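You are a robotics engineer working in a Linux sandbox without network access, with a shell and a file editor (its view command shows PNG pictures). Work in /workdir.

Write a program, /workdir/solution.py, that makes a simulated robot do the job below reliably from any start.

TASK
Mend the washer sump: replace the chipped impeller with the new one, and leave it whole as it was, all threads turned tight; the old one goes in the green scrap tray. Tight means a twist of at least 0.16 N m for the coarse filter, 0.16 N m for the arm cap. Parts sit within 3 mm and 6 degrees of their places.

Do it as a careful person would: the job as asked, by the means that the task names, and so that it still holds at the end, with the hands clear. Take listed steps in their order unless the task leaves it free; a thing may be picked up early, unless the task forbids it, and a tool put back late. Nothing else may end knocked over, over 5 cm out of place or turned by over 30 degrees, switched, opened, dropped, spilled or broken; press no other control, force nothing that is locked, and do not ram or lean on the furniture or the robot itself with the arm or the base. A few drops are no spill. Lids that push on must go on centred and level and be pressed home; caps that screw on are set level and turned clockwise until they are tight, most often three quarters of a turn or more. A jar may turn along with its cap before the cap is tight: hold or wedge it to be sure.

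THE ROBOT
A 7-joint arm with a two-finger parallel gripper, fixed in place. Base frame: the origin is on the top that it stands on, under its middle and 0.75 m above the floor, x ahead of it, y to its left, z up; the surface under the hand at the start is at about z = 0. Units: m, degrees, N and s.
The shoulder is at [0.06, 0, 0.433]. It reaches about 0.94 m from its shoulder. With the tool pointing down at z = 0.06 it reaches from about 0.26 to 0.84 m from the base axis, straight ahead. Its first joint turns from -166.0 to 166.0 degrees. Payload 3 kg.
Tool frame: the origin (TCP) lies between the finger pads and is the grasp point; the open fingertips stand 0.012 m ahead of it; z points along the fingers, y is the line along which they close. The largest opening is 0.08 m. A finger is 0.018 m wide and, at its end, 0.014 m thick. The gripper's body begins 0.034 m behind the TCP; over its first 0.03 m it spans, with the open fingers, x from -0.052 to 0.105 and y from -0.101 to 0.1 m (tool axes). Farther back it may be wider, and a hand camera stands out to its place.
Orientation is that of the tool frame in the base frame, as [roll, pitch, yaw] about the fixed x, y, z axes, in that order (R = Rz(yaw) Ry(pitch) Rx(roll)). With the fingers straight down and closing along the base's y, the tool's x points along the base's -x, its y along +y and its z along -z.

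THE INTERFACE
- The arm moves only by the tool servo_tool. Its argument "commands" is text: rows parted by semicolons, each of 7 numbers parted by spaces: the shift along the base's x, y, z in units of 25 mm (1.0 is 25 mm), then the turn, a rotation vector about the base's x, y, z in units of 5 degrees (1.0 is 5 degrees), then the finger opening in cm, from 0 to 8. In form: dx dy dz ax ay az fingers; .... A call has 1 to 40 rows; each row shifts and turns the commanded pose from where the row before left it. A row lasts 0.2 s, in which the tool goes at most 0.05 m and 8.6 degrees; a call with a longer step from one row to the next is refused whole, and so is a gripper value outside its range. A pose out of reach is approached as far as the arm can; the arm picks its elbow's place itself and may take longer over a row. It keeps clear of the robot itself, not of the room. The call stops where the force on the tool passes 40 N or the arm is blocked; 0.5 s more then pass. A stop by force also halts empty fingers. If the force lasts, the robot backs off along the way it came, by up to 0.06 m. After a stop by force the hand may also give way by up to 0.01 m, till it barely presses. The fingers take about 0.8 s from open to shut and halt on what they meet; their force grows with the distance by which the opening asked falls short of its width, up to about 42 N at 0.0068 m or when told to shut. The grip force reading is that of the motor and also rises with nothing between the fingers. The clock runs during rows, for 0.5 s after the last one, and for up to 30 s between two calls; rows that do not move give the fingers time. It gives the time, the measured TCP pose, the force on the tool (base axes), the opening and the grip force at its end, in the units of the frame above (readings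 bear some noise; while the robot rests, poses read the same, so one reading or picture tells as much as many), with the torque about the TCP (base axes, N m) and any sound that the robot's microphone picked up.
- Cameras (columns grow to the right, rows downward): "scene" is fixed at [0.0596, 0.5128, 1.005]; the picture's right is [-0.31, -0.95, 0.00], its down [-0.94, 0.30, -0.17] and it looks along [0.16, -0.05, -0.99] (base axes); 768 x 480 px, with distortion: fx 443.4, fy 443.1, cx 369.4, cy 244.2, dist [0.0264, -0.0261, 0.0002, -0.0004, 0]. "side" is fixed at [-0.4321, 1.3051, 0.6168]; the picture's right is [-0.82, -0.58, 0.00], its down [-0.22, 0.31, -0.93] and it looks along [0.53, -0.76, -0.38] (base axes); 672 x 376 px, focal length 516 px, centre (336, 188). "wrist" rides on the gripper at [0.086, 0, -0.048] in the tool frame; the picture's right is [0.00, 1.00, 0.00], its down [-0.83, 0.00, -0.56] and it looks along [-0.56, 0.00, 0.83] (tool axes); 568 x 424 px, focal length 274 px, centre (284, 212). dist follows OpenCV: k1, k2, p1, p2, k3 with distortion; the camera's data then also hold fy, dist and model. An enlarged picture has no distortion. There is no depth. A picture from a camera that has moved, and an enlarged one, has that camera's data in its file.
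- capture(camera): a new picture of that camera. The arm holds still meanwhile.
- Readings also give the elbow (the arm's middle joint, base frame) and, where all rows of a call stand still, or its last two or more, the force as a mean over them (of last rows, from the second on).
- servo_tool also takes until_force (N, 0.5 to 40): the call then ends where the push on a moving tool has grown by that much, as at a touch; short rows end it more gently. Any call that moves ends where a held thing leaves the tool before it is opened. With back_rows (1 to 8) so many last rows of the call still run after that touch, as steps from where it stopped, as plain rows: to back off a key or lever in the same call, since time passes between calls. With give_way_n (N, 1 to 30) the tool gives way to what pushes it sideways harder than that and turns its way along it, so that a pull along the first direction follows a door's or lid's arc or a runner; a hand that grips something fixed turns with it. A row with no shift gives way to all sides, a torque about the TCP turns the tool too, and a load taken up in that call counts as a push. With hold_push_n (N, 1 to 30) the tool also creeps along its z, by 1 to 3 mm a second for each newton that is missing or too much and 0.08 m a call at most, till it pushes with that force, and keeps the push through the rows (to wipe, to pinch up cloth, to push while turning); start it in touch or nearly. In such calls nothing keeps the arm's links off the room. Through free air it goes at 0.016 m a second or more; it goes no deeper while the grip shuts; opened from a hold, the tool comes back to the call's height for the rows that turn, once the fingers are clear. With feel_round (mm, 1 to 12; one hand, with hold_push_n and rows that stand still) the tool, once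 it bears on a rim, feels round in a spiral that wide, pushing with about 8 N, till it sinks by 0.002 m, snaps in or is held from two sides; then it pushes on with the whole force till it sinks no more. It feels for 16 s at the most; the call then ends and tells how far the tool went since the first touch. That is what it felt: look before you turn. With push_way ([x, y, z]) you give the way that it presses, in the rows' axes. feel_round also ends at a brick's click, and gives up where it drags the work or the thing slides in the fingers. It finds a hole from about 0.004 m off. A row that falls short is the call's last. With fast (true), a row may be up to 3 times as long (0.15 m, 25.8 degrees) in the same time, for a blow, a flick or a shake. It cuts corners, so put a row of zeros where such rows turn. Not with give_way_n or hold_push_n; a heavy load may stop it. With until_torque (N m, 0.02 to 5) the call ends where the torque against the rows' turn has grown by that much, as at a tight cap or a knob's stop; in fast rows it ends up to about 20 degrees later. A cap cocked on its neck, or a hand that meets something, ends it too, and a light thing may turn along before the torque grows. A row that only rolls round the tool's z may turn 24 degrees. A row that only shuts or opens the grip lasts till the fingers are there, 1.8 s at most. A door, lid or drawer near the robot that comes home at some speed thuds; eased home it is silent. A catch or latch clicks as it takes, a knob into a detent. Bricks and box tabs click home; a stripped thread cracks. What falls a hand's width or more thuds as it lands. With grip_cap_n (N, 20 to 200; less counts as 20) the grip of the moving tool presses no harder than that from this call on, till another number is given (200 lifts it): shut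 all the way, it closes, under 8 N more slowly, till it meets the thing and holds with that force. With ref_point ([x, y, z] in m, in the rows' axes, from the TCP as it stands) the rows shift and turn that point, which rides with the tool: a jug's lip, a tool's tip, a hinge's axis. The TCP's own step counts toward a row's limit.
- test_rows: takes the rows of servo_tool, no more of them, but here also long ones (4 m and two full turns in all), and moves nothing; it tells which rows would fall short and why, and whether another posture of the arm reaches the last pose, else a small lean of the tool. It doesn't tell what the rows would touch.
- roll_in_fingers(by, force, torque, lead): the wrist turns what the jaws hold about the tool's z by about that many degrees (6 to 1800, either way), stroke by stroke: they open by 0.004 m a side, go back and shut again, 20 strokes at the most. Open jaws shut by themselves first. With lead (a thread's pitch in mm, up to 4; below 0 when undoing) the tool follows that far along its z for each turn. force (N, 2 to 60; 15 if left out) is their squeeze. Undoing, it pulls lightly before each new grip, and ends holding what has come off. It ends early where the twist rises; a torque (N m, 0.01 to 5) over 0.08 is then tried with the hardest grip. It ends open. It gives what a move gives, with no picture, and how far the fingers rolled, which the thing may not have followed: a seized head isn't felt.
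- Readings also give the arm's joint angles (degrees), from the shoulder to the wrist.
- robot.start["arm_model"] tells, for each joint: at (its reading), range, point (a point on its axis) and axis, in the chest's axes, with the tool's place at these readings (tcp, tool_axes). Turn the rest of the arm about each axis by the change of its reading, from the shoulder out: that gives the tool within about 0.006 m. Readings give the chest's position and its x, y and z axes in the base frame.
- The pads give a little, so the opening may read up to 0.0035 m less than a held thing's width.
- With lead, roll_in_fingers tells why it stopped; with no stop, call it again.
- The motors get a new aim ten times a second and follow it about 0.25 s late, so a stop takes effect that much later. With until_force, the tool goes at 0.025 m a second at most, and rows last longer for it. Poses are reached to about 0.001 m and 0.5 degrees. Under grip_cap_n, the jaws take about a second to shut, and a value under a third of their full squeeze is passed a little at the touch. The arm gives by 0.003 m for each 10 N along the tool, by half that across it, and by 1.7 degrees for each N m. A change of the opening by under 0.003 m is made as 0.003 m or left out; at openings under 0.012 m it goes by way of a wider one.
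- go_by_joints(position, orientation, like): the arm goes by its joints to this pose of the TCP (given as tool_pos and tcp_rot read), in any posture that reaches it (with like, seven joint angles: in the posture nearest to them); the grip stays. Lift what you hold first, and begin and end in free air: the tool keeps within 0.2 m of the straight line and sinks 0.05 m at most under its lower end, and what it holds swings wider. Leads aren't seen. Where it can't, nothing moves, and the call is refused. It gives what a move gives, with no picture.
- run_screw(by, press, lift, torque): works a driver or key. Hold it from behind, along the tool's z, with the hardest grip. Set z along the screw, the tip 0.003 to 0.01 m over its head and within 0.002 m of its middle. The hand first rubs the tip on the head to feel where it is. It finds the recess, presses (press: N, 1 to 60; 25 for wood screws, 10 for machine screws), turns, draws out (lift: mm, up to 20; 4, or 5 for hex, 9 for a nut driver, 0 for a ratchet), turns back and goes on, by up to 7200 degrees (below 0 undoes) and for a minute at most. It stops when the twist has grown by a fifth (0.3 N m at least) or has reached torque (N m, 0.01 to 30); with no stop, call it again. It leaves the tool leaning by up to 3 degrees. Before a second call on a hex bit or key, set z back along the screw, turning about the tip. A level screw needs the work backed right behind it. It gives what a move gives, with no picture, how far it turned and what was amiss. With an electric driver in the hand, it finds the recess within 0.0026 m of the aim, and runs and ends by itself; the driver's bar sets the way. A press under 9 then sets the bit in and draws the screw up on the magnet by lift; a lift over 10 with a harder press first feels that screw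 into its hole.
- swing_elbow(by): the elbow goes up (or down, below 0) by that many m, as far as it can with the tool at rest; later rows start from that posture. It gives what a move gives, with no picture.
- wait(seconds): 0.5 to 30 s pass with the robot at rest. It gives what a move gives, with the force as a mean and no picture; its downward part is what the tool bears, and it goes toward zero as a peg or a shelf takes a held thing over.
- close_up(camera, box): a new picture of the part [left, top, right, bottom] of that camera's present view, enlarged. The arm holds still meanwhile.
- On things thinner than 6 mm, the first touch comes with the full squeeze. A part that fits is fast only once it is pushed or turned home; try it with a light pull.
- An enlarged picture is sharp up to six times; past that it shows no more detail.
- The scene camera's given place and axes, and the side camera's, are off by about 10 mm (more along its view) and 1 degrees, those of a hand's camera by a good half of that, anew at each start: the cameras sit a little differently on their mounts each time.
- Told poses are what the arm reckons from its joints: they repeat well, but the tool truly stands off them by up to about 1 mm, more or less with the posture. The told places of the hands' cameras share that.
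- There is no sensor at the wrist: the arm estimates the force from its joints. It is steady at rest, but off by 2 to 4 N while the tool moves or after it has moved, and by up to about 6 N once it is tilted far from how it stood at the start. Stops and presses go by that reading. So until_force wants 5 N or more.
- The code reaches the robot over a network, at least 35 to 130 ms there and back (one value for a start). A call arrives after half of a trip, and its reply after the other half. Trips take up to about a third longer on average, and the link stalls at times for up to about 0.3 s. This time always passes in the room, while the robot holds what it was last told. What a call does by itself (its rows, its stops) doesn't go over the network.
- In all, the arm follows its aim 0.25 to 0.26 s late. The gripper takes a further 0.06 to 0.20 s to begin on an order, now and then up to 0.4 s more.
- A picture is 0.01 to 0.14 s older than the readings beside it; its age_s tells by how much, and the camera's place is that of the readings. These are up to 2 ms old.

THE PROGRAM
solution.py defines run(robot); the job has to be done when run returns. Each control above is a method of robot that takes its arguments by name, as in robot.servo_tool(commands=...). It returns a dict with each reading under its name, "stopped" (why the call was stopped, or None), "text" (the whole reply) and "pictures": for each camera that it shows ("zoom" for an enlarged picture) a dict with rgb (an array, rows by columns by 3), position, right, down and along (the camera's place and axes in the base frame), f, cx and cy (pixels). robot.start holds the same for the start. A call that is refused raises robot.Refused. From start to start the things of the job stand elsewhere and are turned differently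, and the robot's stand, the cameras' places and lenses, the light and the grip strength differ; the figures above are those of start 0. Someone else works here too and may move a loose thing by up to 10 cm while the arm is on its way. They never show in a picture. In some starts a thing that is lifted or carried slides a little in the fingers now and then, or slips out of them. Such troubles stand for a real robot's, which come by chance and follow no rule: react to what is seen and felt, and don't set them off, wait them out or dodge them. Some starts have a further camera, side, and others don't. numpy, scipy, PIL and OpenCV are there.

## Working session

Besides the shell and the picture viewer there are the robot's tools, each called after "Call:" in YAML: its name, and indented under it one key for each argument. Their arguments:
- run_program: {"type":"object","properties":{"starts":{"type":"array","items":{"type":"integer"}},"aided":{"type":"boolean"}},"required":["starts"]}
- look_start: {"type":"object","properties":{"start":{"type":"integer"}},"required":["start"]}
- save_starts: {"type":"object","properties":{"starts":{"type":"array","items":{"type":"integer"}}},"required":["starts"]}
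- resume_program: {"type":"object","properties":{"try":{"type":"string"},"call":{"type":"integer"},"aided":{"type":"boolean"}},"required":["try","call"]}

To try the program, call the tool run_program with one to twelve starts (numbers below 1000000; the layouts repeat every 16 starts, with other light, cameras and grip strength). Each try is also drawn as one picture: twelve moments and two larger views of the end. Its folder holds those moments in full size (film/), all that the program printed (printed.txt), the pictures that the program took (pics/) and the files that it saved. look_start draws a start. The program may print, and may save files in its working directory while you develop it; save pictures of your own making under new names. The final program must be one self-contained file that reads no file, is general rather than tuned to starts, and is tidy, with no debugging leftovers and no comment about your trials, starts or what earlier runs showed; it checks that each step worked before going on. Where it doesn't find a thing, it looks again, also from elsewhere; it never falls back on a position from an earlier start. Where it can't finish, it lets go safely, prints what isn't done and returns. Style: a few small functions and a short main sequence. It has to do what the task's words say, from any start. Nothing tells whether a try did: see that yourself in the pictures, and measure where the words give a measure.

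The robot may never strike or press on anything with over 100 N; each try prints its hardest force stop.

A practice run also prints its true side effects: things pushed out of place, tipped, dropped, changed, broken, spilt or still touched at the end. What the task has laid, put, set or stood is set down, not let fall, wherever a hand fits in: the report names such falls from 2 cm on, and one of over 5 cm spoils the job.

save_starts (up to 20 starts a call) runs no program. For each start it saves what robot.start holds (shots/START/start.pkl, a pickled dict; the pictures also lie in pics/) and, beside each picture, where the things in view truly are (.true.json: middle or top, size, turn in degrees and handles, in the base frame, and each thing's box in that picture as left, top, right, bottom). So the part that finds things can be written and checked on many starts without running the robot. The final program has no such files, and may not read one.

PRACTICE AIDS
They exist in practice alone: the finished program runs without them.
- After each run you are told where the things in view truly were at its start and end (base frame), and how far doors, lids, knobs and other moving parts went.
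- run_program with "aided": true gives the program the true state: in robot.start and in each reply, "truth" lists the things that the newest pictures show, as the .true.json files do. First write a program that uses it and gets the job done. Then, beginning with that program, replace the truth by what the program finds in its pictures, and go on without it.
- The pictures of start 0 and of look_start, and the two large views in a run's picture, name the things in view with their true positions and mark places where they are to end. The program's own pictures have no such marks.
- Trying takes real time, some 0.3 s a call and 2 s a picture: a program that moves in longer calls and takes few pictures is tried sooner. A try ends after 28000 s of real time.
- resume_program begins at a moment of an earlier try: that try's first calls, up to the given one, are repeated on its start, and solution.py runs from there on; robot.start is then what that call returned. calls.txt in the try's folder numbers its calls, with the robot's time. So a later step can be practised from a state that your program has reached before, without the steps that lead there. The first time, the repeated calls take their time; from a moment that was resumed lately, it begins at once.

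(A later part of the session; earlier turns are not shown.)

```bash
cd /workdir/dev; cat p1_geom.py p2_things.py
```

```text
"""Replace the chipped impeller of a washer sump and build the sump up again.

The hand camera is calibrated on the dot grid of the sieve. Things are found by fitting
their outlines to its pictures. Poses are 4 x 4 matrices in the base frame, in metres.
"""
from contextlib import suppress
from dataclasses import dataclass, replace
from functools import cache, cached_property
from itertools import chain, product

import cv2
import numpy as np
from scipy.optimize import least_squares
from scipy.signal import correlate2d
from scipy.spatial import cKDTree
from scipy.spatial.transform import Rotation

MM = 0.001
UP = np.array([0.0, 0.0, 1.0])
inverse = np.linalg.inv


# ---------------------------------------------------------------- poses

def pose(place=(0, 0, 0), axes=np.eye(3)):
    result = np.eye(4)
    result[:3, :3], result[:3, 3] = axes, place
    return result


def shift(x=0.0, y=0.0, z=0.0):
    return pose((x, y, z))


def turn(axis, degrees):
    return pose(axes=Rotation.from_euler(axis, degrees, degrees=True).as_matrix())


def nudge(steps):
    """The pose, or stack of poses, for a shift and a rotation vector in degrees."""
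    steps = np.asarray(steps, float)
    result = np.tile(np.eye(4), steps.shape[:-1] + (1, 1))
    result[..., :3, :3] = Rotation.from_rotvec(steps[..., 3:], degrees=True).as_matrix()
    result[..., :3, 3] = steps[..., :3]
    return result


def carried(frame, points):
    """Points given in a frame, or in each of a stack of frames, in the outer frame."""
    return points @ frame[..., :3, :3].swapaxes(-1, -2) + frame[..., None, :3, 3]


def wrap(degrees, low=-180.0):
    return (degrees - low) % 360.0 + low


def heading(vector):
    return np.degrees(np.arctan2(vector[1], vector[0]))


def tilt(frame):
    return np.degrees(np.arccos(np.clip(frame[2, 2], -1, 1)))


def level(frame):
    """The pose with its tilt taken out."""
    return shift(*frame[:3, 3]) @ turn("z", heading(frame[:, 1]) - 90)


def apart(one, other):
    return np.linalg.norm(one[:3, 3] - other[:3, 3])


def unit(vectors):
    return vectors / (np.linalg.norm(vectors, axis=-1, keepdims=True) + 1e-12)


# ---------------------------------------------------------------- shapes

@dataclass
class Solid:
    """An upright prism, in mm: a rectangle of given half sides, grown by a radius."""
    radius: float
    low: float
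    high: float
    at: tuple = (0, 0)
    half: tuple = (0, 0)
    taper: float = 0.0      # it narrows by this much for each mm along its x
    yaw: float = 0.0
    hollow: bool = False    # it is cut out of the solids listed before it

    @cached_property
    def frame(self):
        return turn("z", self.yaw) @ shift(self.at[0] * MM, self.at[1] * MM)

    def distance(self, points):
        x, y, z = np.moveaxis(carried(inverse(self.frame), points) / MM, -1, 0)
        x, y = np.abs(x) - self.half[0], np.abs(y) + self.taper * np.abs(x) - self.half[1]
        side = np.hypot(x.clip(0), y.clip(0)) + np.maximum(x, y).clip(max=0) - self.radius
        return np.maximum(side, np.maximum(self.low - z, z - self.high)) * MM

    @cached_property
    def outline(self):
        """Evenly spaced points round its side at height zero, and the way on from each."""
        angle = np.radians(np.arange(0.5, 361))
        way = np.c_[np.cos(angle), np.sin(angle)]
        corners = self.radius * way + np.sign(way) * self.half
        run = np.r_[0, np.linalg.norm(np.diff(corners, axis=0), axis=1).cumsum()]
        marks = np.linspace(0, run[-1], int(np.clip(run[-1] / 2.5, 12, 160)), endpoint=False)
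        x, y = (np.interp(marks, run, column) for column in corners.T)
        points = carried(self.frame, np.c_[x, y - np.sign(y) * self.taper * np.abs(x), 0 * x] * MM)
        return points, unit(np.roll(points, -1, 0) - np.roll(points, 1, 0))

    @cached_property
    def skin(self):
        """Points on its two faces."""
        ring = self.outline[0]
        step = max(6 * MM, np.ptp(ring, axis=0).min() / 12)
        xs, ys = (np.arange(low, high, step) for low, high in zip(ring.min(0)[:2], ring.max(0)))
        face = np.array(list(product(xs, ys, [0.0])))
        face = np.vstack([ring, face[self.distance(face + self.low * MM * UP) < 0.01 * MM]])
        return np.vstack([face + self.low * MM * UP, face + self.high * MM * UP])

    def edges(self, eye):
        """Points and directions on its two rims, and on its flanks as seen from the eye."""
        ring, way = self.outline
        rims = [ring + self.low * MM * UP, ring + self.high * MM * UP]
        if self.hollow:
            return rims[int(eye[2] > self.low * MM)], way
        facing = (np.cross(way, UP) * (eye - ring)).sum(1)
        heights = np.arange(self.low + 1.5, self.high - 1, 2.5)[:, None] * MM * UP
        points, ways = rims, [way, way]
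        for i in np.nonzero(facing * np.roll(facing, 1) < 0)[0]:
            points.append(ring[i - (abs(facing[i - 1]) < abs(facing[i]))] + heights)
            ways.append(0 * heights + UP)
        return np.vstack(points), np.vstack(ways)


@dataclass(eq=False)
class Thing:
    name: str
    solids: list
    colour: tuple = None
    symmetry: int = 0       # how often in a turn it looks the same; 0 if it is round
    seen_from: tuple = (0.09, -90)      # height and swing of the tool for a close look
    frame: np.ndarray = None
    loose: bool = False     # it may have come to lie anyhow since it was last seen

    def at(self, frame):
        return replace(self, frame=frame)

    def distance(self, points):
        """How far points of the base frame lie outside it; negative inside."""
        local = carried(inverse(self.frame), points)
        result = np.full(points.shape[:-1], np.inf)
        for solid in self.solids:
            gap = solid.distance(local)
            result = np.maximum(result, -gap) if solid.hollow else np.minimum(result, gap)
        return result

    def skin(self):
        return carried(self.frame, np.vstack([s.skin for s in self.solids if not s.hollow]))

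    def middle(self):
        ends = [end for solid in self.solids for end in (solid.low, solid.high)]
        return self.frame @ shift(z=(min(ends) + max(ends)) / 2 * MM)


# ---------------------------------------------------------------- the things of the job

@dataclass(eq=False)
class Part(Thing):
    """Its origin is under its foot. In the sump's frame x runs to the post and y to the leaflet."""
    seat: tuple = None      # mm, in the sump's frame
    hold: tuple = None      # mm, the point that the fingers take
    width: float = 0.0      # mm between the fingers there
    swing: float = -90.0    # where the tool's x points when it is held,
    lean: float = 0.0       # and how far the tool leans
    entry: float = 0.0      # mm above its seat at which it first meets the sump
    thread: float = 0.0     # mm by which it screws down,
    pitch: float = 0.0      # and mm for each turn
    rest: tuple = None      # mm, where it waits if there is room, in the sump's frame

    def grip(self):
        return shift(*np.multiply(self.hold, MM)) @ downward(self.swing, self.lean)


def downward(yaw, lean=0.0):
    return turn("z", yaw) @ turn("x", 180) @ turn("y", lean)


def box(low, high, half, at=(0, 0), **more):
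    return Solid(0.01, low, high, at, half, **more)


def bore(radius, low, high, at=(0, 0)):
    return Solid(radius, low, high, at, hollow=True)


POST, SOCKET, WELL = (76, 0), (4, -36), (-72, 0)
JETS = [bore(2, 12.5, 13.5, (side * (45 + 27 * i), side * 3 * (-1) ** i)) for i in range(4) for side in (1, -1)]
IMPELLER = [Solid(20, 0, 2.4), Solid(7.5, 2.4, 23.8)] + [box(2.4, 11.4, (19.5, 1.2), yaw=a) for a in (0, 60, 120)]
WHITE, BLACK = (190, 185, 178), (18, 18, 20)


def kit():
    """The parts in the order in which they come off, then the new impeller."""
    return [
        Part("arm cap", [Solid(15.6, 0.2, 11.7), Solid(15.6, 11.7, 17), bore(9.5, 0.2, 11)], (160, 35, 33),
             seat=(*POST, 116), hold=(0, 0, 14), width=32, entry=12, thread=8, pitch=3, rest=(-340, -270)),
        Part("spray arm", [Solid(23.9, 0.5, 16.7), Solid(8, 1.5, 13.5, half=(138.5, 8.5), taper=0.04),
                           bore(9.6, 0.5, 16.7)] + JETS, (120, 120, 123), symmetry=2, seen_from=(0.13, 0),
             seat=(*POST, 98), hold=(0, 0, 15), width=48, swing=0, entry=30, rest=(-200, -370)),
        Part("bearing ring", [Solid(19, 0.3, 26), bore(10.2, 0.3, 26)], WHITE,
             seat=(*POST, 72), hold=(0, 0, 23), width=38, entry=56, rest=(-270, -270)),
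        Part("coarse filter", [Solid(25.5, 57.8, 70.3), Solid(20.2, 2.2, 57.8), bore(16.7, 5, 70.3)], BLACK,
             seat=(*SOCKET, 24), hold=(0, 0, 72), width=52, entry=58, thread=4, pitch=4, rest=(-190, -270)),
        Part("fine filter", [Solid(29, 48.6, 56.8), Solid(24.2, 1.5, 48.6), bore(20.9, 3, 56.8)], (35, 55, 105),
             seat=(*SOCKET, 24), hold=(0, 0, 61), width=58, entry=48, rest=(-90, -270)),
        Part("flat sieve", [box(0, 4, (118.7, 79)), bore(24.5, 0, 4, SOCKET), bore(14.5, 0, 4, POST),
                            Solid(2, 4, 23.5, (0, 25), (27.5, 5))], symmetry=1, seen_from=(0.16, 0),
             seat=(0, 0, 68), hold=(0, 25, 21), width=14, swing=0, lean=8, entry=60, rest=(290, 40)),
        Part("pump cover", [Solid(29.45, 0.3, 23), Solid(10, 23, 37.5), bore(26.3, 0.3, 20)], (185, 148, 50),
             seat=(*WELL, 27.5), hold=(0, 0, 35.5), width=20, entry=8, rest=(-50, -150)),
        Part("chipped impeller", IMPELLER, (85, 52, 22), symmetry=6,
             seat=(*WELL, 21), hold=(0, 0, 25.5), width=15, entry=17, rest=(-250, -130)),
        Part("new impeller", IMPELLER, WHITE, symmetry=6,
             seat=(*WELL, 21), hold=(0, 0, 25.5), width=15, entry=17, rest=(-200, -130))]


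SUMP = Thing("sump", [
    Solid(12, 12, 75, half=(112.6, 72.3)), Solid(8, 20, 75, half=(112.8, 72.7), hollow=True),
    box(64, 68.2, (111.5, 5), (0, 75)), box(64, 68.2, (111.5, 5), (0, -75)),
    Solid(25.9, 20, 33.2, WELL), bore(22.3, 20, 33.2, WELL), Solid(3, 20, 37, WELL),
    Solid(28.6, 20, 30.5, SOCKET), bore(24.9, 20, 30.5, SOCKET),
    Solid(13.9, 20, 70.3, POST), Solid(9.15, 70.3, 126.4, POST)], symmetry=1)
TRAY = Thing("scrap tray", [Solid(12, 0, 22, half=(43, 33)), Solid(9, 4, 22, half=(43, 33), hollow=True)],
             (35, 100, 38), symmetry=2, seen_from=(0.14, -90))
BOARD = Thing("board", [box(0, 12, (380, 260), (0, 70))])
LEAFLET = Thing("leaflet", [box(12, 56 + 44 * i, (210, 97 - 11 * i), (0, 227 + 11 * i)) for i in range(6)])
STAND = Thing("robot's stand", [box(0, 100, (185, 200), (-15, 0))], frame=np.eye(4))
GRIPPER = [box(-115, -34, (23, 101)), box(-90, -45, (13, 30), (-42, 0)), box(-95, -51, (18, 20), (88, 0)),
           Solid(55, -160, -110), Solid(125, -260, -160)]


def hand(opening, frame=np.eye(4)):
    """The fingers, so many mm apart, and behind them the gripper's body, its camera and the wrist."""
    fingers = [box(low, high, (9, reach), (0, side * (opening / 2 + start + reach)))
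               for side in (1, -1) for low, high, start, reach in ((-12, 12, 0, 7), (-34, -12, 3, 12))]
    return Thing("hand", fingers + GRIPPER, frame=frame)


@cache
def hand_skin(opening):
    return hand(opening).skin()
```

```bash
cd /workdir/dev; cat p3_sight.py p3b_find.py
```

```text
# ---------------------------------------------------------------- pictures

TRIALS = np.vstack([np.zeros(6), np.random.default_rng(0).uniform(-1, 1, (700, 6))])


def blur(layers, size):
    return cv2.GaussianBlur(layers.astype("f4"), (0, 0), size)


def read(layers, pixels):
    """The values of a picture's layers at rows of pixels, also between whole ones."""
    return cv2.remap(layers, pixels.astype("f4"), None, cv2.INTER_LINEAR)


def peaks(layer, span):
    """Rows and columns of the local maxima, the highest first."""
    rows, columns = np.nonzero((layer == cv2.dilate(layer, np.ones((span, span))))[1:-1, 1:-1])
    order = np.argsort(-layer[rows + 1, columns + 1])
    return rows[order] + 1, columns[order] + 1


@dataclass
class Picture:
    rgb: np.ndarray
    camera: np.ndarray      # its pose: x to the right, y down, z along the view
    lens: np.ndarray        # its camera matrix

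    @classmethod
    def of(cls, data):
        axes = Rotation.from_matrix(np.c_[data["right"], data["down"], data["along"]]).as_matrix()
        lens = np.array([[data["f"], 0, data["cx"] - 0.5], [0, data["f"], data["cy"] - 0.5], [0, 0, 1]])
        return cls(np.asarray(data["rgb"]), pose(data["position"], axes), lens)

    def project(self, points):
        local = carried(inverse(self.camera), points)
        return self.lens[0, 0] * local[..., :2] / local[..., 2:].clip(0.01) + self.lens[:2, 2]

    def shows(self, pixels):
        return ((pixels > 2) & (pixels < np.array(self.rgb.shape[1::-1]) - 3)).all(-1)

    def likeness(self, colour):
        """How near each pixel is to a colour, from 0 to 1; brightness counts far less than hue."""
        rgb = blur(self.rgb, 1.5)
        light = (rgb.sum(2, keepdims=True) + 15) / (sum(colour) + 15)
        hue = np.log(rgb + 15) - np.log(light * np.float32(colour) + 15)
        return np.exp(-np.square(hue / 0.35).sum(2) - np.square(np.log(light[..., 0]) / 1.2))

    @cached_property
    def slopes(self):
        """Gradients of the light along x and y, each as a share of the brightness nearby."""
        light = blur((self.rgb / 255 + 0.06) ** 2.2, 0.9)
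        level = blur(light.max(2), 6)[..., None]
        return [cv2.Sobel(light, -1, *way, scale=0.07) / level for way in ((1, 0), (0, 1))]

    @cached_property
    def grain(self):
        """The direction of the edges, as a vector at twice its angle, from blurred to sharp."""
        gx, gy = self.slopes
        vectors = np.dstack([(gx * gx - gy * gy).sum(2), (2 * gx * gy).sum(2)])
        vectors /= (gx * gx + gy * gy).sum(2, keepdims=True) + 0.035 ** 2
        return [blur(vectors, size) - 0.8 * blur(vectors, 3 + 2 * size) for size in (3, 1.5, 0.7)]


# ---------------------------------------------------------------- fitting outlines

@dataclass
class Fit:
    thing: Thing
    quality: float = 0.0            # how well the picture bears out its edges, from 0 to 1
    pixels: np.ndarray = None       # where those edges lie


def in_sight(picture, points, things):
    """Which points are in the picture and not behind any of the things."""
    clear = picture.shows(picture.project(points))
    toward = picture.camera[:3, 3] - points + 1e-9
    for thing in things:
        skin = thing.skin()
        walls = (np.array([skin.min(0), skin.max(0)])[:, None] - points) / toward
        first, last = walls.min(0).max(1).clip(min=0.004), walls.max(0).min(1).clip(max=0.8)
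        near = np.nonzero(clear & (first < last))[0]
        if len(near):
            shares = first[near, None] + (last - first)[near, None] * np.linspace(0, 1, 40) ** 1.5
            rays = points[near, None] + toward[near, None] * shares[..., None]
            clear[near] = (thing.distance(rays) > -0.15 * MM).all(1)
    return clear


def seen_edges(picture, thing, others):
    """The edge points of a thing that the picture should show, and their normals in it."""
    eye = (inverse(thing.frame) @ picture.camera)[:3, 3]
    points, ways = map(np.vstack, zip(*(solid.edges(eye) for solid in thing.solids)))
    points, ways = carried(thing.frame, points), ways @ thing.frame[:3, :3].T
    keep = np.abs(thing.distance(points)) < 0.3 * MM
    keep[keep] = in_sight(picture, points[keep], [thing] + others)
    points, ways, pixels = points[keep], ways[keep], picture.project(points[keep])
    keep = np.sort(np.unique(pixels // 2 @ (1, 1000), return_index=True)[1])
    along = unit(picture.project(points + ways * MM) - pixels)
    return points[keep], along[keep, ::-1] * [1, -1]


def nearest_edges(picture, pixels, normals, reach):
    """How far beside these pixels the picture's own edges lie, and how clear they are."""
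    steps = np.arange(-reach - 0.5, reach + 0.6, 0.5)
    gx, gy = (read(layer, pixels[:, None] + normals[:, None] * steps[:, None]) for layer in picture.slopes)
    nx, ny = normals.T[:, :, None, None]
    across = np.linalg.norm(gx * nx + gy * ny, axis=2) - 0.5 * np.linalg.norm(gx * ny - gy * nx, axis=2)
    left, mid, right = across[:, :-2], across[:, 1:-1], across[:, 2:]
    merit = (mid >= left) * (mid > right) * np.sqrt(mid.clip(0)) / (1 + (steps[1:-1] / reach) ** 2)
    at = np.arange(len(pixels)), merit.argmax(1)
    bend = np.maximum(2 * mid[at] - left[at] - right[at], 1e-6)
    offset = steps[1:-1][at[1]] + (0.25 * (right[at] - left[at]) / bend).clip(-0.5, 0.5)
    strength = mid[at] * (merit[at] > 0)
    return offset, strength / (strength + 0.03)


def moved(about, steps):
    """Small motions, each a shift in mm and a turn in degrees, along and about a frame's axes."""
    return about @ nudge(steps * np.array([MM, MM, MM, 1, 1, 1])) @ inverse(about)


def support(grain, pixels, normals):
    """How well the picture's edges at rows of pixels run as the normals say; zero by chance.
    The direction that is borne out least counts as much as all of them together."""
    nx, ny = normals.T
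    agreement = (read(grain, pixels) * np.c_[nx * nx - ny * ny, 2 * nx * ny]).sum(2)
    shares = (normals @ np.array([(1, 0.7, 0, -0.7), (0, 0.7, 1, 0.7)])) ** 6 + 0.01
    return (agreement.mean(1) + (agreement @ shares / shares.sum(0)).min(1)) / 2


def slide_onto(picture, thing, others, spread, about):
    """The best of many poses within the spread."""
    points, normals = seen_edges(picture, thing, others)
    if len(points) < 20:
        return Fit(thing)
    every = len(points) // 100 + 1
    best = np.zeros(6)
    for share, grain in zip((1, 0.4, 0.15), picture.grain):
        steps = best + share * TRIALS * spread
        scores = support(grain, picture.project(carried(moved(about, steps), points[::every])), normals[::every])
        best = steps[scores.argmax()]
    change = moved(about, best)
    return Fit(thing.at(change @ thing.frame), scores.max(), picture.project(carried(change, points)))


def pull_onto(picture, thing, others, spread, about):
    """Least squares on the edges."""
    start, total = thing.frame, np.zeros(6)
    for reach in (4, 3, 2, 2, 2):
        points, normals = seen_edges(picture, thing, others)
        if len(points) < 20:
            return Fit(thing)
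        pixels = picture.project(points)
        offset, clear = nearest_edges(picture, pixels, normals, reach)
        slope = ((picture.project(carried(moved(about, 0.1 * np.eye(6)), points)) - pixels) * normals).sum(2).T / 0.1
        step, prior = np.zeros(6), np.diag(1 / np.square(np.maximum(spread, 1e-3)))
        for _ in range(4):
            weight = clear ** 2 / (1 + ((offset - slope @ step) / (0.3 * reach)) ** 2)
            step = np.linalg.solve(slope.T * weight @ slope + prior, slope.T * weight @ offset - prior @ total)
        total += step
        thing = thing.at(moved(about, total) @ start)
    f=Fit(thing, support(picture.grain[-1], pixels[None], normals)[0], pixels); f.old=np.mean(clear * np.exp(-(offset - slope @ step) ** 2 / 1.5)); return f


def fit(picture, thing, others, spread, about=None):
    """The thing's pose near its supposed one; the spread is in mm along and degrees about the given axes."""
    about = shift(*thing.middle()[:3, 3]) if about is None else about
    starts = thing, slide_onto(picture, thing, others, np.array(spread), about).thing
    return max((pull_onto(picture, start, others, np.array(spread), about) for start in starts),
               key=lambda found: found.quality)


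# ---------------------------------------------------------------- the sieve's dots

DOTS = np.stack(np.meshgrid(np.arange(45) * 5 - 112, np.arange(30) * 5 - 72.5, [4], indexing="ij"), -1)[:, :, 0]
DOTTED = ((np.linalg.norm(DOTS[..., :2] - SOCKET, axis=2) > 28.9)
          & (np.linalg.norm(DOTS[..., :2] - POST, axis=2) > 18.7)
          & (np.abs(DOTS[..., :2] - (0, 25)) > (28, 6)).any(2))
MARGIN = box(0, 4, (116, 76.5)).outline[0][None, :, :2]      # a line on the bare metal round the dots


@dataclass
class SieveView:
    picture: Picture
    pixels: np.ndarray
    places: np.ndarray      # of those dots on the sieve

    @cached_property
    def frame(self):
        _, turned, place = cv2.solvePnP(self.places, self.pixels, self.picture.lens, None)
        return self.picture.camera @ pose(place.ravel(), cv2.Rodrigues(turned)[0])

    def overhang(self):
        """How much the brightness changes across the supposed margin."""
        mapping = cv2.findHomography(self.places[:, :2], self.pixels)[0]
        lines = np.vstack([cv2.perspectiveTransform(MARGIN * share, mapping) for share in (0.83, 0.87, 0.915, 1)])
        change = np.ptp(np.log(read(self.picture.rgb, lines) + 20.0), axis=0).max(1)
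        return np.mean(change.clip(0, 1) * self.picture.shows(lines[-1]))


def dark_dots(rgb, size):
    """The middles of small dark spots, and how dark they are."""
    grey = np.sqrt(rgb.mean(2) + 20)
    dark = blur(grey, 2.5 * size) - blur(grey, size)
    y, x = peaks(dark, 3)
    near = np.array([[dark[y + j, x + i] for i in (-1, 0, 1)] for j in (-1, 0, 1)])
    gx, gy = (near[1, 2] - near[1, 0]) / 2, (near[2, 1] - near[0, 1]) / 2
    xx, yy = near[1, 2] + near[1, 0] - 2 * near[1, 1], near[2, 1] + near[0, 1] - 2 * near[1, 1]
    xy = (near[2, 2] + near[0, 0] - near[2, 0] - near[0, 2]) / 4
    roundness = xx * yy - xy * xy
    keep = (near[1, 1] > 0.06) & (roundness > 0.1 * (xx + yy) ** 2)
    offsets = np.c_[yy * gx - xy * gy, xx * gy - xy * gx][keep] / roundness[keep, None]
    return np.c_[x, y][keep] - offsets, near[1, 1, keep]


def grow_lattice(picture, dots, darkness, seed, first, second):
    """The dots on the lattice with these steps at the seed, and their cells; none unless it is square."""
    mapping = inverse(np.vstack([np.c_[first, second, seed], [0, 0, 1]]))
    for reach in (1, 2, 4, 8, 14, 25, 44, 44):
        cells = cv2.perspectiveTransform(dots[None], mapping)[0]
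        keep = (np.abs(cells - cells.round()) < 0.15).all(1) & (np.abs(cells) < reach + 0.5).all(1)
        mapping = cv2.findHomography(dots[keep], cells[keep].round(), cv2.RANSAC, 0.12)[0] if keep.sum() > 7 else None
        if mapping is None:
            return [], []
    keep &= darkness > 0.18 * np.median(darkness[keep])
    cells = cells[keep].round().astype(int) + 45
    company = cKDTree(cells).query_ball_point(cells, 1.5, return_length=True) > 4
    square = np.linalg.cond(inverse(mapping @ picture.lens)[:, :2]) < 1.15
    return (dots[keep][company], cells[company]) if square else ([], [])


def lattices(picture, size):
    """Lattices grown from the dots whose neighbours lie most evenly round them."""
    dots, darkness = dark_dots(picture.rgb, size)
    if len(dots) < 100:
        return
    steps = dots[cKDTree(dots).query(dots, 9)[1][:, 1:]] - dots[:, None]
    uneven = np.linalg.norm(steps[:, :, None] + steps[:, None], axis=3).min(2).mean(1)
    for i in np.argsort(uneven / np.linalg.norm(steps[:, 0], axis=1))[:12]:
        sines = unit(steps[i]) @ (unit(steps[i, 0])[::-1] * [1, -1])
        for second in steps[i, sines > 0.6][:2]:
            yield grow_lattice(picture, dots, darkness, dots[i], steps[i, 0], second)


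def sieve_view(picture):
    """The dots of the sieve in a picture and their places on it, or None."""
    pixels, cells = max(chain(lattices(picture, 1.0), lattices(picture, 1.7)), key=lambda found: len(found[0]),
                        default=([], []))
    if len(pixels) < 150:
        return None
    choices = []
    for _ in range(4):
        cells, found = np.c_[90 - cells[:, 1], cells[:, 0]], np.zeros((91, 91))
        found[tuple(cells.T)] = 1
        counts = correlate2d(found, DOTTED, "valid")
        choices += [(counts[tuple(corner)], cells - corner) for corner in np.argwhere(counts > counts.max() - 12)]
    views = []
    for count, cells in sorted(choices, key=lambda choice: -choice[0])[:40]:
        keep = ((cells >= 0) & (cells < DOTTED.shape)).all(1)
        views.append((count, SieveView(picture, pixels[keep], DOTS[tuple(cells[keep].T)] * MM)))
    return max(views, key=lambda choice: choice[0] - 150 * choice[1].overhang())[1]


def calibrate(views):
    """The camera's true pose in its told frame, the sieve's pose, and the worst view's misfit in pixels."""
    def misfits(x):
        return [replace(view.picture, camera=view.picture.camera @ nudge(x[:6]))
                .project(carried(views[0].frame @ nudge(x[6:]), view.places)) - view.pixels for view in views]

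    x = least_squares(lambda x: np.vstack(misfits(x)).ravel(), np.zeros(12), x_scale="jac").x
    return nudge(x[:6]), views[0].frame @ nudge(x[6:]), max(np.median(np.hypot(*gap.T)) for gap in misfits(x))
```

```bash
cd /workdir/dev; cat p4_room.py p3c_search.py p5_arm.py
```

```text
# ---------------------------------------------------------------- room to move

CELL = 2 * MM
SPAN = np.arange(-450, 450) * CELL


def cells(points):
    return np.rint((points[..., :2] - SPAN[0]) / CELL).astype("i4").clip(0, len(SPAN) - 1)


class Relief:
    """The height of the things over each cell of the table."""

    def __init__(self, things, table):
        heights = np.full((len(SPAN), len(SPAN)), table, "f4")
        for thing in things:
            layer = np.full_like(heights, table)
            shapes = [(carried(thing.frame, solid.skin), solid.hollow) for solid in thing.solids]
            if isinstance(thing, Part):
                shapes = sorted((shape for shape in shapes if not shape[1]), key=lambda shape: shape[0][:, 2].max())
            for points, hollow in shapes:
                cv2.fillConvexPoly(layer, cv2.convexHull(cells(points)), (min if hollow else max)(points[:, 2]))
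            heights = np.maximum(heights, layer)
        self.maps = {0: heights}

    def under(self, points, margin=0):
        """The greatest height within so many mm of each point."""
        if margin not in self.maps:
            disc = cv2.getStructuringElement(cv2.MORPH_ELLIPSE, (margin + 1, margin + 1))
            self.maps[margin] = cv2.dilate(self.maps[0], disc)
        x, y = np.moveaxis(cells(points), -1, 0)
        return self.maps[margin][y, x]

    def lack(self, points, margin=0):
        """How far a set of points would have to rise to lie above all of that."""
        return (self.under(points, margin) - points[..., 2]).max(-1)


def holds(part):
    """Ways to hold a part, each a cost, the tool's pose in its frame and the width between the fingers.
    Those from its top come first; a round part may also be taken from the side."""
    is_round = part.symmetry in (0, 6)
    spins = [turn("z", spin) for spin in range(0, 360, 15 if is_round else 360 // part.symmetry)]
    grips = [(abs(lean), part.grip() @ turn("y", lean), part.width) for lean in (0, -10, 10, -20, 20)]
    for solid in part.solids:
        if is_round and not solid.hollow and solid.radius > 5:
            inset = min(6, (solid.high - solid.low) / 2)
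            heights = {solid.low + inset, solid.high - inset}
            grips += [(30 + abs(lean) + 2 * back, shift(z=z * MM) @ downward(0, lean) @ shift(z=-back * MM),
                       2 * solid.radius) for z, lean, back in product(heights, range(-180, 180, 10), (0, 4, 8))]
    return [(cost, spin @ grip, width) for cost, grip, width in grips for spin in spins]


# ---------------------------------------------------------------- searching

GOOD_FIT = 0.19


def colour_spots(picture, thing, others, relief, count):
    """Places above the relief at which the picture shows a small shape of a thing's colour, the best first."""
    size = max(solid.radius + min(solid.half) for solid in thing.solids) * MM / (2 * CELL)
    places = np.stack(np.meshgrid(SPAN[::2], SPAN[::2], [0.0]), -1)[:, :, 0]
    places[..., 2] = relief.under(places) + thing.at(np.eye(4)).middle()[2, 3]
    pixels = picture.project(places)
    shown = cv2.erode(picture.shows(pixels).astype("u1"), np.ones((5, 5)))
    like = read(picture.likeness(thing.colour), pixels)
    tones = blur(read(np.log(blur(picture.rgb, 1.5) + 15), pixels), 0.7)
    gx, gy = (np.tanh(cv2.Sobel(tones, -1, *way)) * (shown * like)[..., None] for way in ((1, 0), (0, 1)))
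    xx, xy, yy = (blur(products.sum(2), 0.7 * size) for products in (gx * gx, gx * gy, gy * gy))
    edges = np.sqrt((xx + yy - np.hypot(xx - yy, 2 * xy)).clip(0))
    patch = blur(like * shown, 0.6 * size) - 0.7 * blur(like * shown, 2 * size)
    spots = places[peaks(edges * (patch.clip(0) + 0.05), 9)][:40]
    return spots[in_sight(picture, spots, others)][:count]


def attitudes(thing):
    """Ways in which a thing may lie, each with the spread of poses that it stands for."""
    if thing.symmetry == 2:
        return [(turn("z", yaw) @ turn("y", slope), (50, 25, 5 + abs(slope), 3, 3 + abs(slope) / 2, 8))
                for yaw in range(0, 180, 15) for slope in (0, -20, 20)]
    spins = (0, 30) if thing.symmetry else (0,)
    rings = zip(range(0, 181, 30), (1, 6, 10, 12, 10, 6, 1))
    return [(turn("z", 360 * i / count) @ turn("y", slope) @ turn("z", spin), (16, 16, 16, 15, 15, 15 * len(spins) - 15))
            for slope, count in rings for i in range(count) for spin in spins]


def laid_at(picture, thing, attitude, spot, relief):
    """The thing so turned, on the ground and on the line of sight through the spot."""
    thing = thing.at(attitude)
    middle, ray = thing.middle()[:3, 3], spot - picture.camera[:3, 3]
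    height = relief.under(spot) + middle[2] - thing.skin()[:, 2].min()
    return thing.at(shift(*spot + ray * (height - spot[2]) / ray[2] - middle) @ attitude)


def search(picture, thing, others, relief, likely=()):
    """The pose at which a thing fits best, anywhere in the picture and in any attitude; or None."""
    like = picture.likeness(thing.colour)

    def merit(found, floor=0.08):
        """Many edges that are borne out, the right colour within them, and a rest on something."""
        if found.quality <= floor:
            return 0
        colour = read(like, (0.85 * found.pixels + 0.15 * found.pixels.mean(0))[None]).mean()
        gap = max(-relief.lack(found.thing.skin(), 6), 0)
        return ((found.quality - floor) * len(found.pixels) * min(colour, 0.5) / (1 + (gap / 0.015) ** 2)
                * (1 - tilt(found.thing.frame) / 2000))

    def refined(guess):
        return fit(picture, guess, others, (8, 6, 6, 7, 7, 8 * (thing.symmetry > 0)), guess.middle())

    guesses = [(laid_at(picture, thing, attitude, spot, relief), spread)
               for spot in colour_spots(picture, thing, others, relief, 6) for attitude, spread in attitudes(thing)]
    slid = sorted((slide_onto(picture, guess, others, np.array(spread), guess.middle()) for guess, spread in guesses),
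                  key=lambda found: -merit(found, 0.03))
    fits = [refined(guess) for guess in [thing.at(frame) for frame in likely] + [found.thing for found in slid[:12]]]
    best = max(fits, key=merit, default=Fit(thing))
    if not merit(best):
        return None
    middle = best.thing.middle()
    changes = np.eye(4), turn("x", 180), turn("x", 180) @ turn("z", 30), inverse(middle) @ level(middle)
    fits += [refined(thing.at(middle @ change @ inverse(middle) @ best.thing.frame)) for change in changes]
    best = max(fits, key=merit)
    search.last = best, merit(best)
    return best.thing.frame if best.quality > GOOD_FIT else None


# ---------------------------------------------------------------- the arm

SHOULDER_HEIGHT = 0.433


class Trouble(Exception):
    """A step did not work."""


def above(frame, mm):
    return shift(z=mm * MM) @ frame


def efforts(poses, step):
    """How many rows each move from one pose to the next is worth, at so many mm for a row."""
    shifts = np.diff(poses[:, :3, 3], axis=0) * (1, 1, 1.5)
    turns = Rotation.from_matrix(poses[1:, :3, :3] @ poses[:-1, :3, :3].swapaxes(1, 2)).magnitude()
    return np.maximum(np.linalg.norm(shifts, axis=1) / MM / step, np.degrees(turns) / 7.5)


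class Arm:
    """Moves the tool on from where it was last measured. A part in the fingers rides along."""

    def __init__(self, robot):
        self.robot = robot
        self.shoulder = np.array(robot.start["arm_model"]["point"][0]) * (1, 1, 0)
        self.correction = np.eye(4)     # the hand camera's true pose in its told frame
        self.opening = 80               # mm
        self.load = None                # the part in the fingers,
        self.in_hand = None             # and its pose in the tool's frame
        self.note(robot.start)

    def note(self, reply):
        self.tool = pose(reply["tool_pos"], Rotation.from_euler("xyz", reply["tcp_rot"], degrees=True).as_matrix())
        self.joints, self.width, self.stop = reply["joint angles"], reply["gripper_width"] / MM, reply["stopped"] or ""
        if self.load:
            self.load.frame = self.tool @ self.in_hand
            if self.width < 4 or "left the tool" in self.stop:
                part, self.load, part.loose = self.load, None, True
                raise Trouble(f"the {part.name} slipped out of the fingers")

    def hand(self):
        return hand(self.width, self.tool)

    def skin(self, opening):
        """Points on the hand and its load, in the tool's frame."""
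        return np.vstack([hand_skin(opening)] + ([self.load.at(self.in_hand).skin()] if self.load else []))

    def roll(self, frame):
        """About what the last joint reads at a pose."""
        wrist = carried(frame, -0.2 * UP)[0] - self.shoulder
        return wrap(heading(wrist) - heading(frame[:, 1]) + 90, -225)

    def reaches(self, frame):
        wrist = carried(frame, -0.207 * UP)[0] - self.shoulder
        wrist -= 0.088 * unit(np.cross(frame[:3, 2], np.cross(wrist * (1, 1, 0), frame[:3, 2]))) + SHOULDER_HEIGHT * UP
        return 0.24 < np.linalg.norm(wrist) < 0.69 and -190 < self.roll(frame) < 105

    def rows(self, poses):
        poses = np.array([self.tool, *poses])
        shifts = np.diff(poses[:, :3, 3], axis=0) / 0.025
        turns = Rotation.from_matrix(poses[1:, :3, :3] @ poses[:-1, :3, :3].swapaxes(1, 2)).as_rotvec(degrees=True) / 5
        return [" ".join(f"{x:.4f}" for x in (*row, self.opening / 10)) for row in np.c_[shifts, turns]]

    def follow(self, poses, **options):
        rows = self.rows(poses)
        for first in range(0, len(rows), 40):
            self.note(self.robot.servo_tool(commands=";".join(rows[first:first + 40]), **options))
            if self.stop:
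                break
        if not options and (self.stop or apart(self.tool, poses[-1]) > 6 * MM):
            raise Trouble(f"the arm did not arrive ({self.stop})")

    def route(self, goal, shares, spin=0.0):
        """Poses on the way round the shoulder to a goal, with so much of the turn made about the vertical."""
        here, there = self.tool[:3, 3] - self.shoulder, goal[:3, 3] - self.shoulder
        swing = wrap(heading(there) - heading(here))
        there = turn("z", -swing)[:3, :3] @ there
        rest = Rotation.from_matrix((inverse(turn("z", spin) @ self.tool) @ goal)[:3, :3]).as_rotvec(degrees=True)
        return np.array([pose(self.shoulder + turn("z", share * swing)[:3, :3] @ (here + share * (there - here)),
                              (turn("z", share * spin) @ self.tool @ nudge([0, 0, 0, *share * rest]))[:3, :3])
                         for share in shares])

    def go(self, goal, step=30, **options):
        count = int(efforts(np.array([self.tool, goal]), step)[0]) + 1
        self.follow(self.route(goal, np.linspace(0, 1, count + 1)[1:]), **options)

    def travel(self, goal, relief, opening=None):
        """Go to a pose, or as near above it as there is room, passing over what is on the way."""
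        swing = wrap(heading(goal[:3, 3] - self.shoulder) - heading(self.tool[:3, 3] - self.shoulder))
        spin = swing + wrap(self.roll(self.tool), self.joints[6] - 180) - self.roll(goal)
        shares = np.linspace(0, 1, 90)
        poses = self.route(goal, shares, spin)
        clear = poses[:, 2, 3] + relief.lack(carried(poses, self.skin(opening or self.width)), 20) + 15 * MM
        clear = clear if self.load else clear.clip(min=0.1)
        run = shares * (np.hypot(*(goal - self.tool)[:2, 3]) + np.radians(abs(spin)) * 0.05)
        poses[:, 2, 3] = np.maximum(poses[:, 2, 3], (clear - 1.5 * np.abs(run - run[:, None])).max(1))
        if apart(poses[0], self.tool) > 2 * MM:
            self.go(poses[0])
        self.opening = opening or self.opening
        effort = np.r_[0, efforts(poses, 32).cumsum()]
        marks = np.interp(np.linspace(0, effort[-1], int(effort[-1]) + 2)[1:], effort, shares)
        path = self.route(goal, marks, spin)
        path[:, 2, 3] = np.interp(marks, shares, poses[:, 2, 3])
        self.follow([*path, path[-1], path[-1]])

    def lower(self, goal, force, beyond=0):
        """Go down to a pose, and so many mm beyond, or till it touches. Gives the mm by which it stays above."""
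        drop = (self.tool[2, 3] - goal[2, 3]) / MM
        heights = [*np.arange(drop, 8, -4), *np.arange(min(drop, 8), -beyond, -2), -beyond]
        self.follow([above(goal, height) for height in heights], until_force=force)
        return (self.tool[2, 3] - goal[2, 3]) / MM

    def fingers(self, opening):
        self.opening = opening
        self.follow([self.tool] * 2)

    def release(self, spare=18):
        self.load = None
        self.fingers(min(self.width + spare, 80))

    def screw(self, degrees, pitch, **options):
        """Roll what is between the fingers by up to so many degrees. Gives how far they rolled."""
        rolled, self.stop = 0, ""
        while abs(degrees - rolled) > 20 and not self.stop:
            reply = self.robot.roll_in_fingers(by=degrees - rolled, lead=np.sign(degrees) * pitch, force=25, **options)
            self.note(reply)
            rolled += reply["fingers rolled"]
            if abs(reply["fingers rolled"]) < 6:
                break
        return rolled

    def straighten(self):
        """Bring the elbow back over the line from the shoulder to the hand, if it has wandered."""
        if abs(self.joints[2]) > 35:
            like = [heading(self.tool[:3, 3] - self.shoulder), 10, 0, 150, 0, 20, self.roll(self.tool)]
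            angles = Rotation.from_matrix(self.tool[:3, :3]).as_euler("xyz", degrees=True)
            self.note(self.robot.go_by_joints(position=self.tool[:3, 3].tolist(), orientation=angles.tolist(),
                                              like=np.array(like).tolist()))

    def look(self, camera="wrist"):
        picture = Picture.of(self.robot.capture(camera=camera)["pictures"][camera])
        return replace(picture, camera=picture.camera @ self.correction) if camera == "wrist" else picture

    def close_up(self, camera, corner, size):
        """An enlarged part of a camera's view; its upper left corner and its size are shares of the whole."""
        whole = np.shape(self.robot.start["pictures"][camera]["rgb"])[1::-1]
        box = (np.array([corner, np.add(corner, size)]) * whole).astype(int)
        return Picture.of(self.robot.close_up(camera=camera, box=box.ravel().tolist())["pictures"]["zoom"])
```

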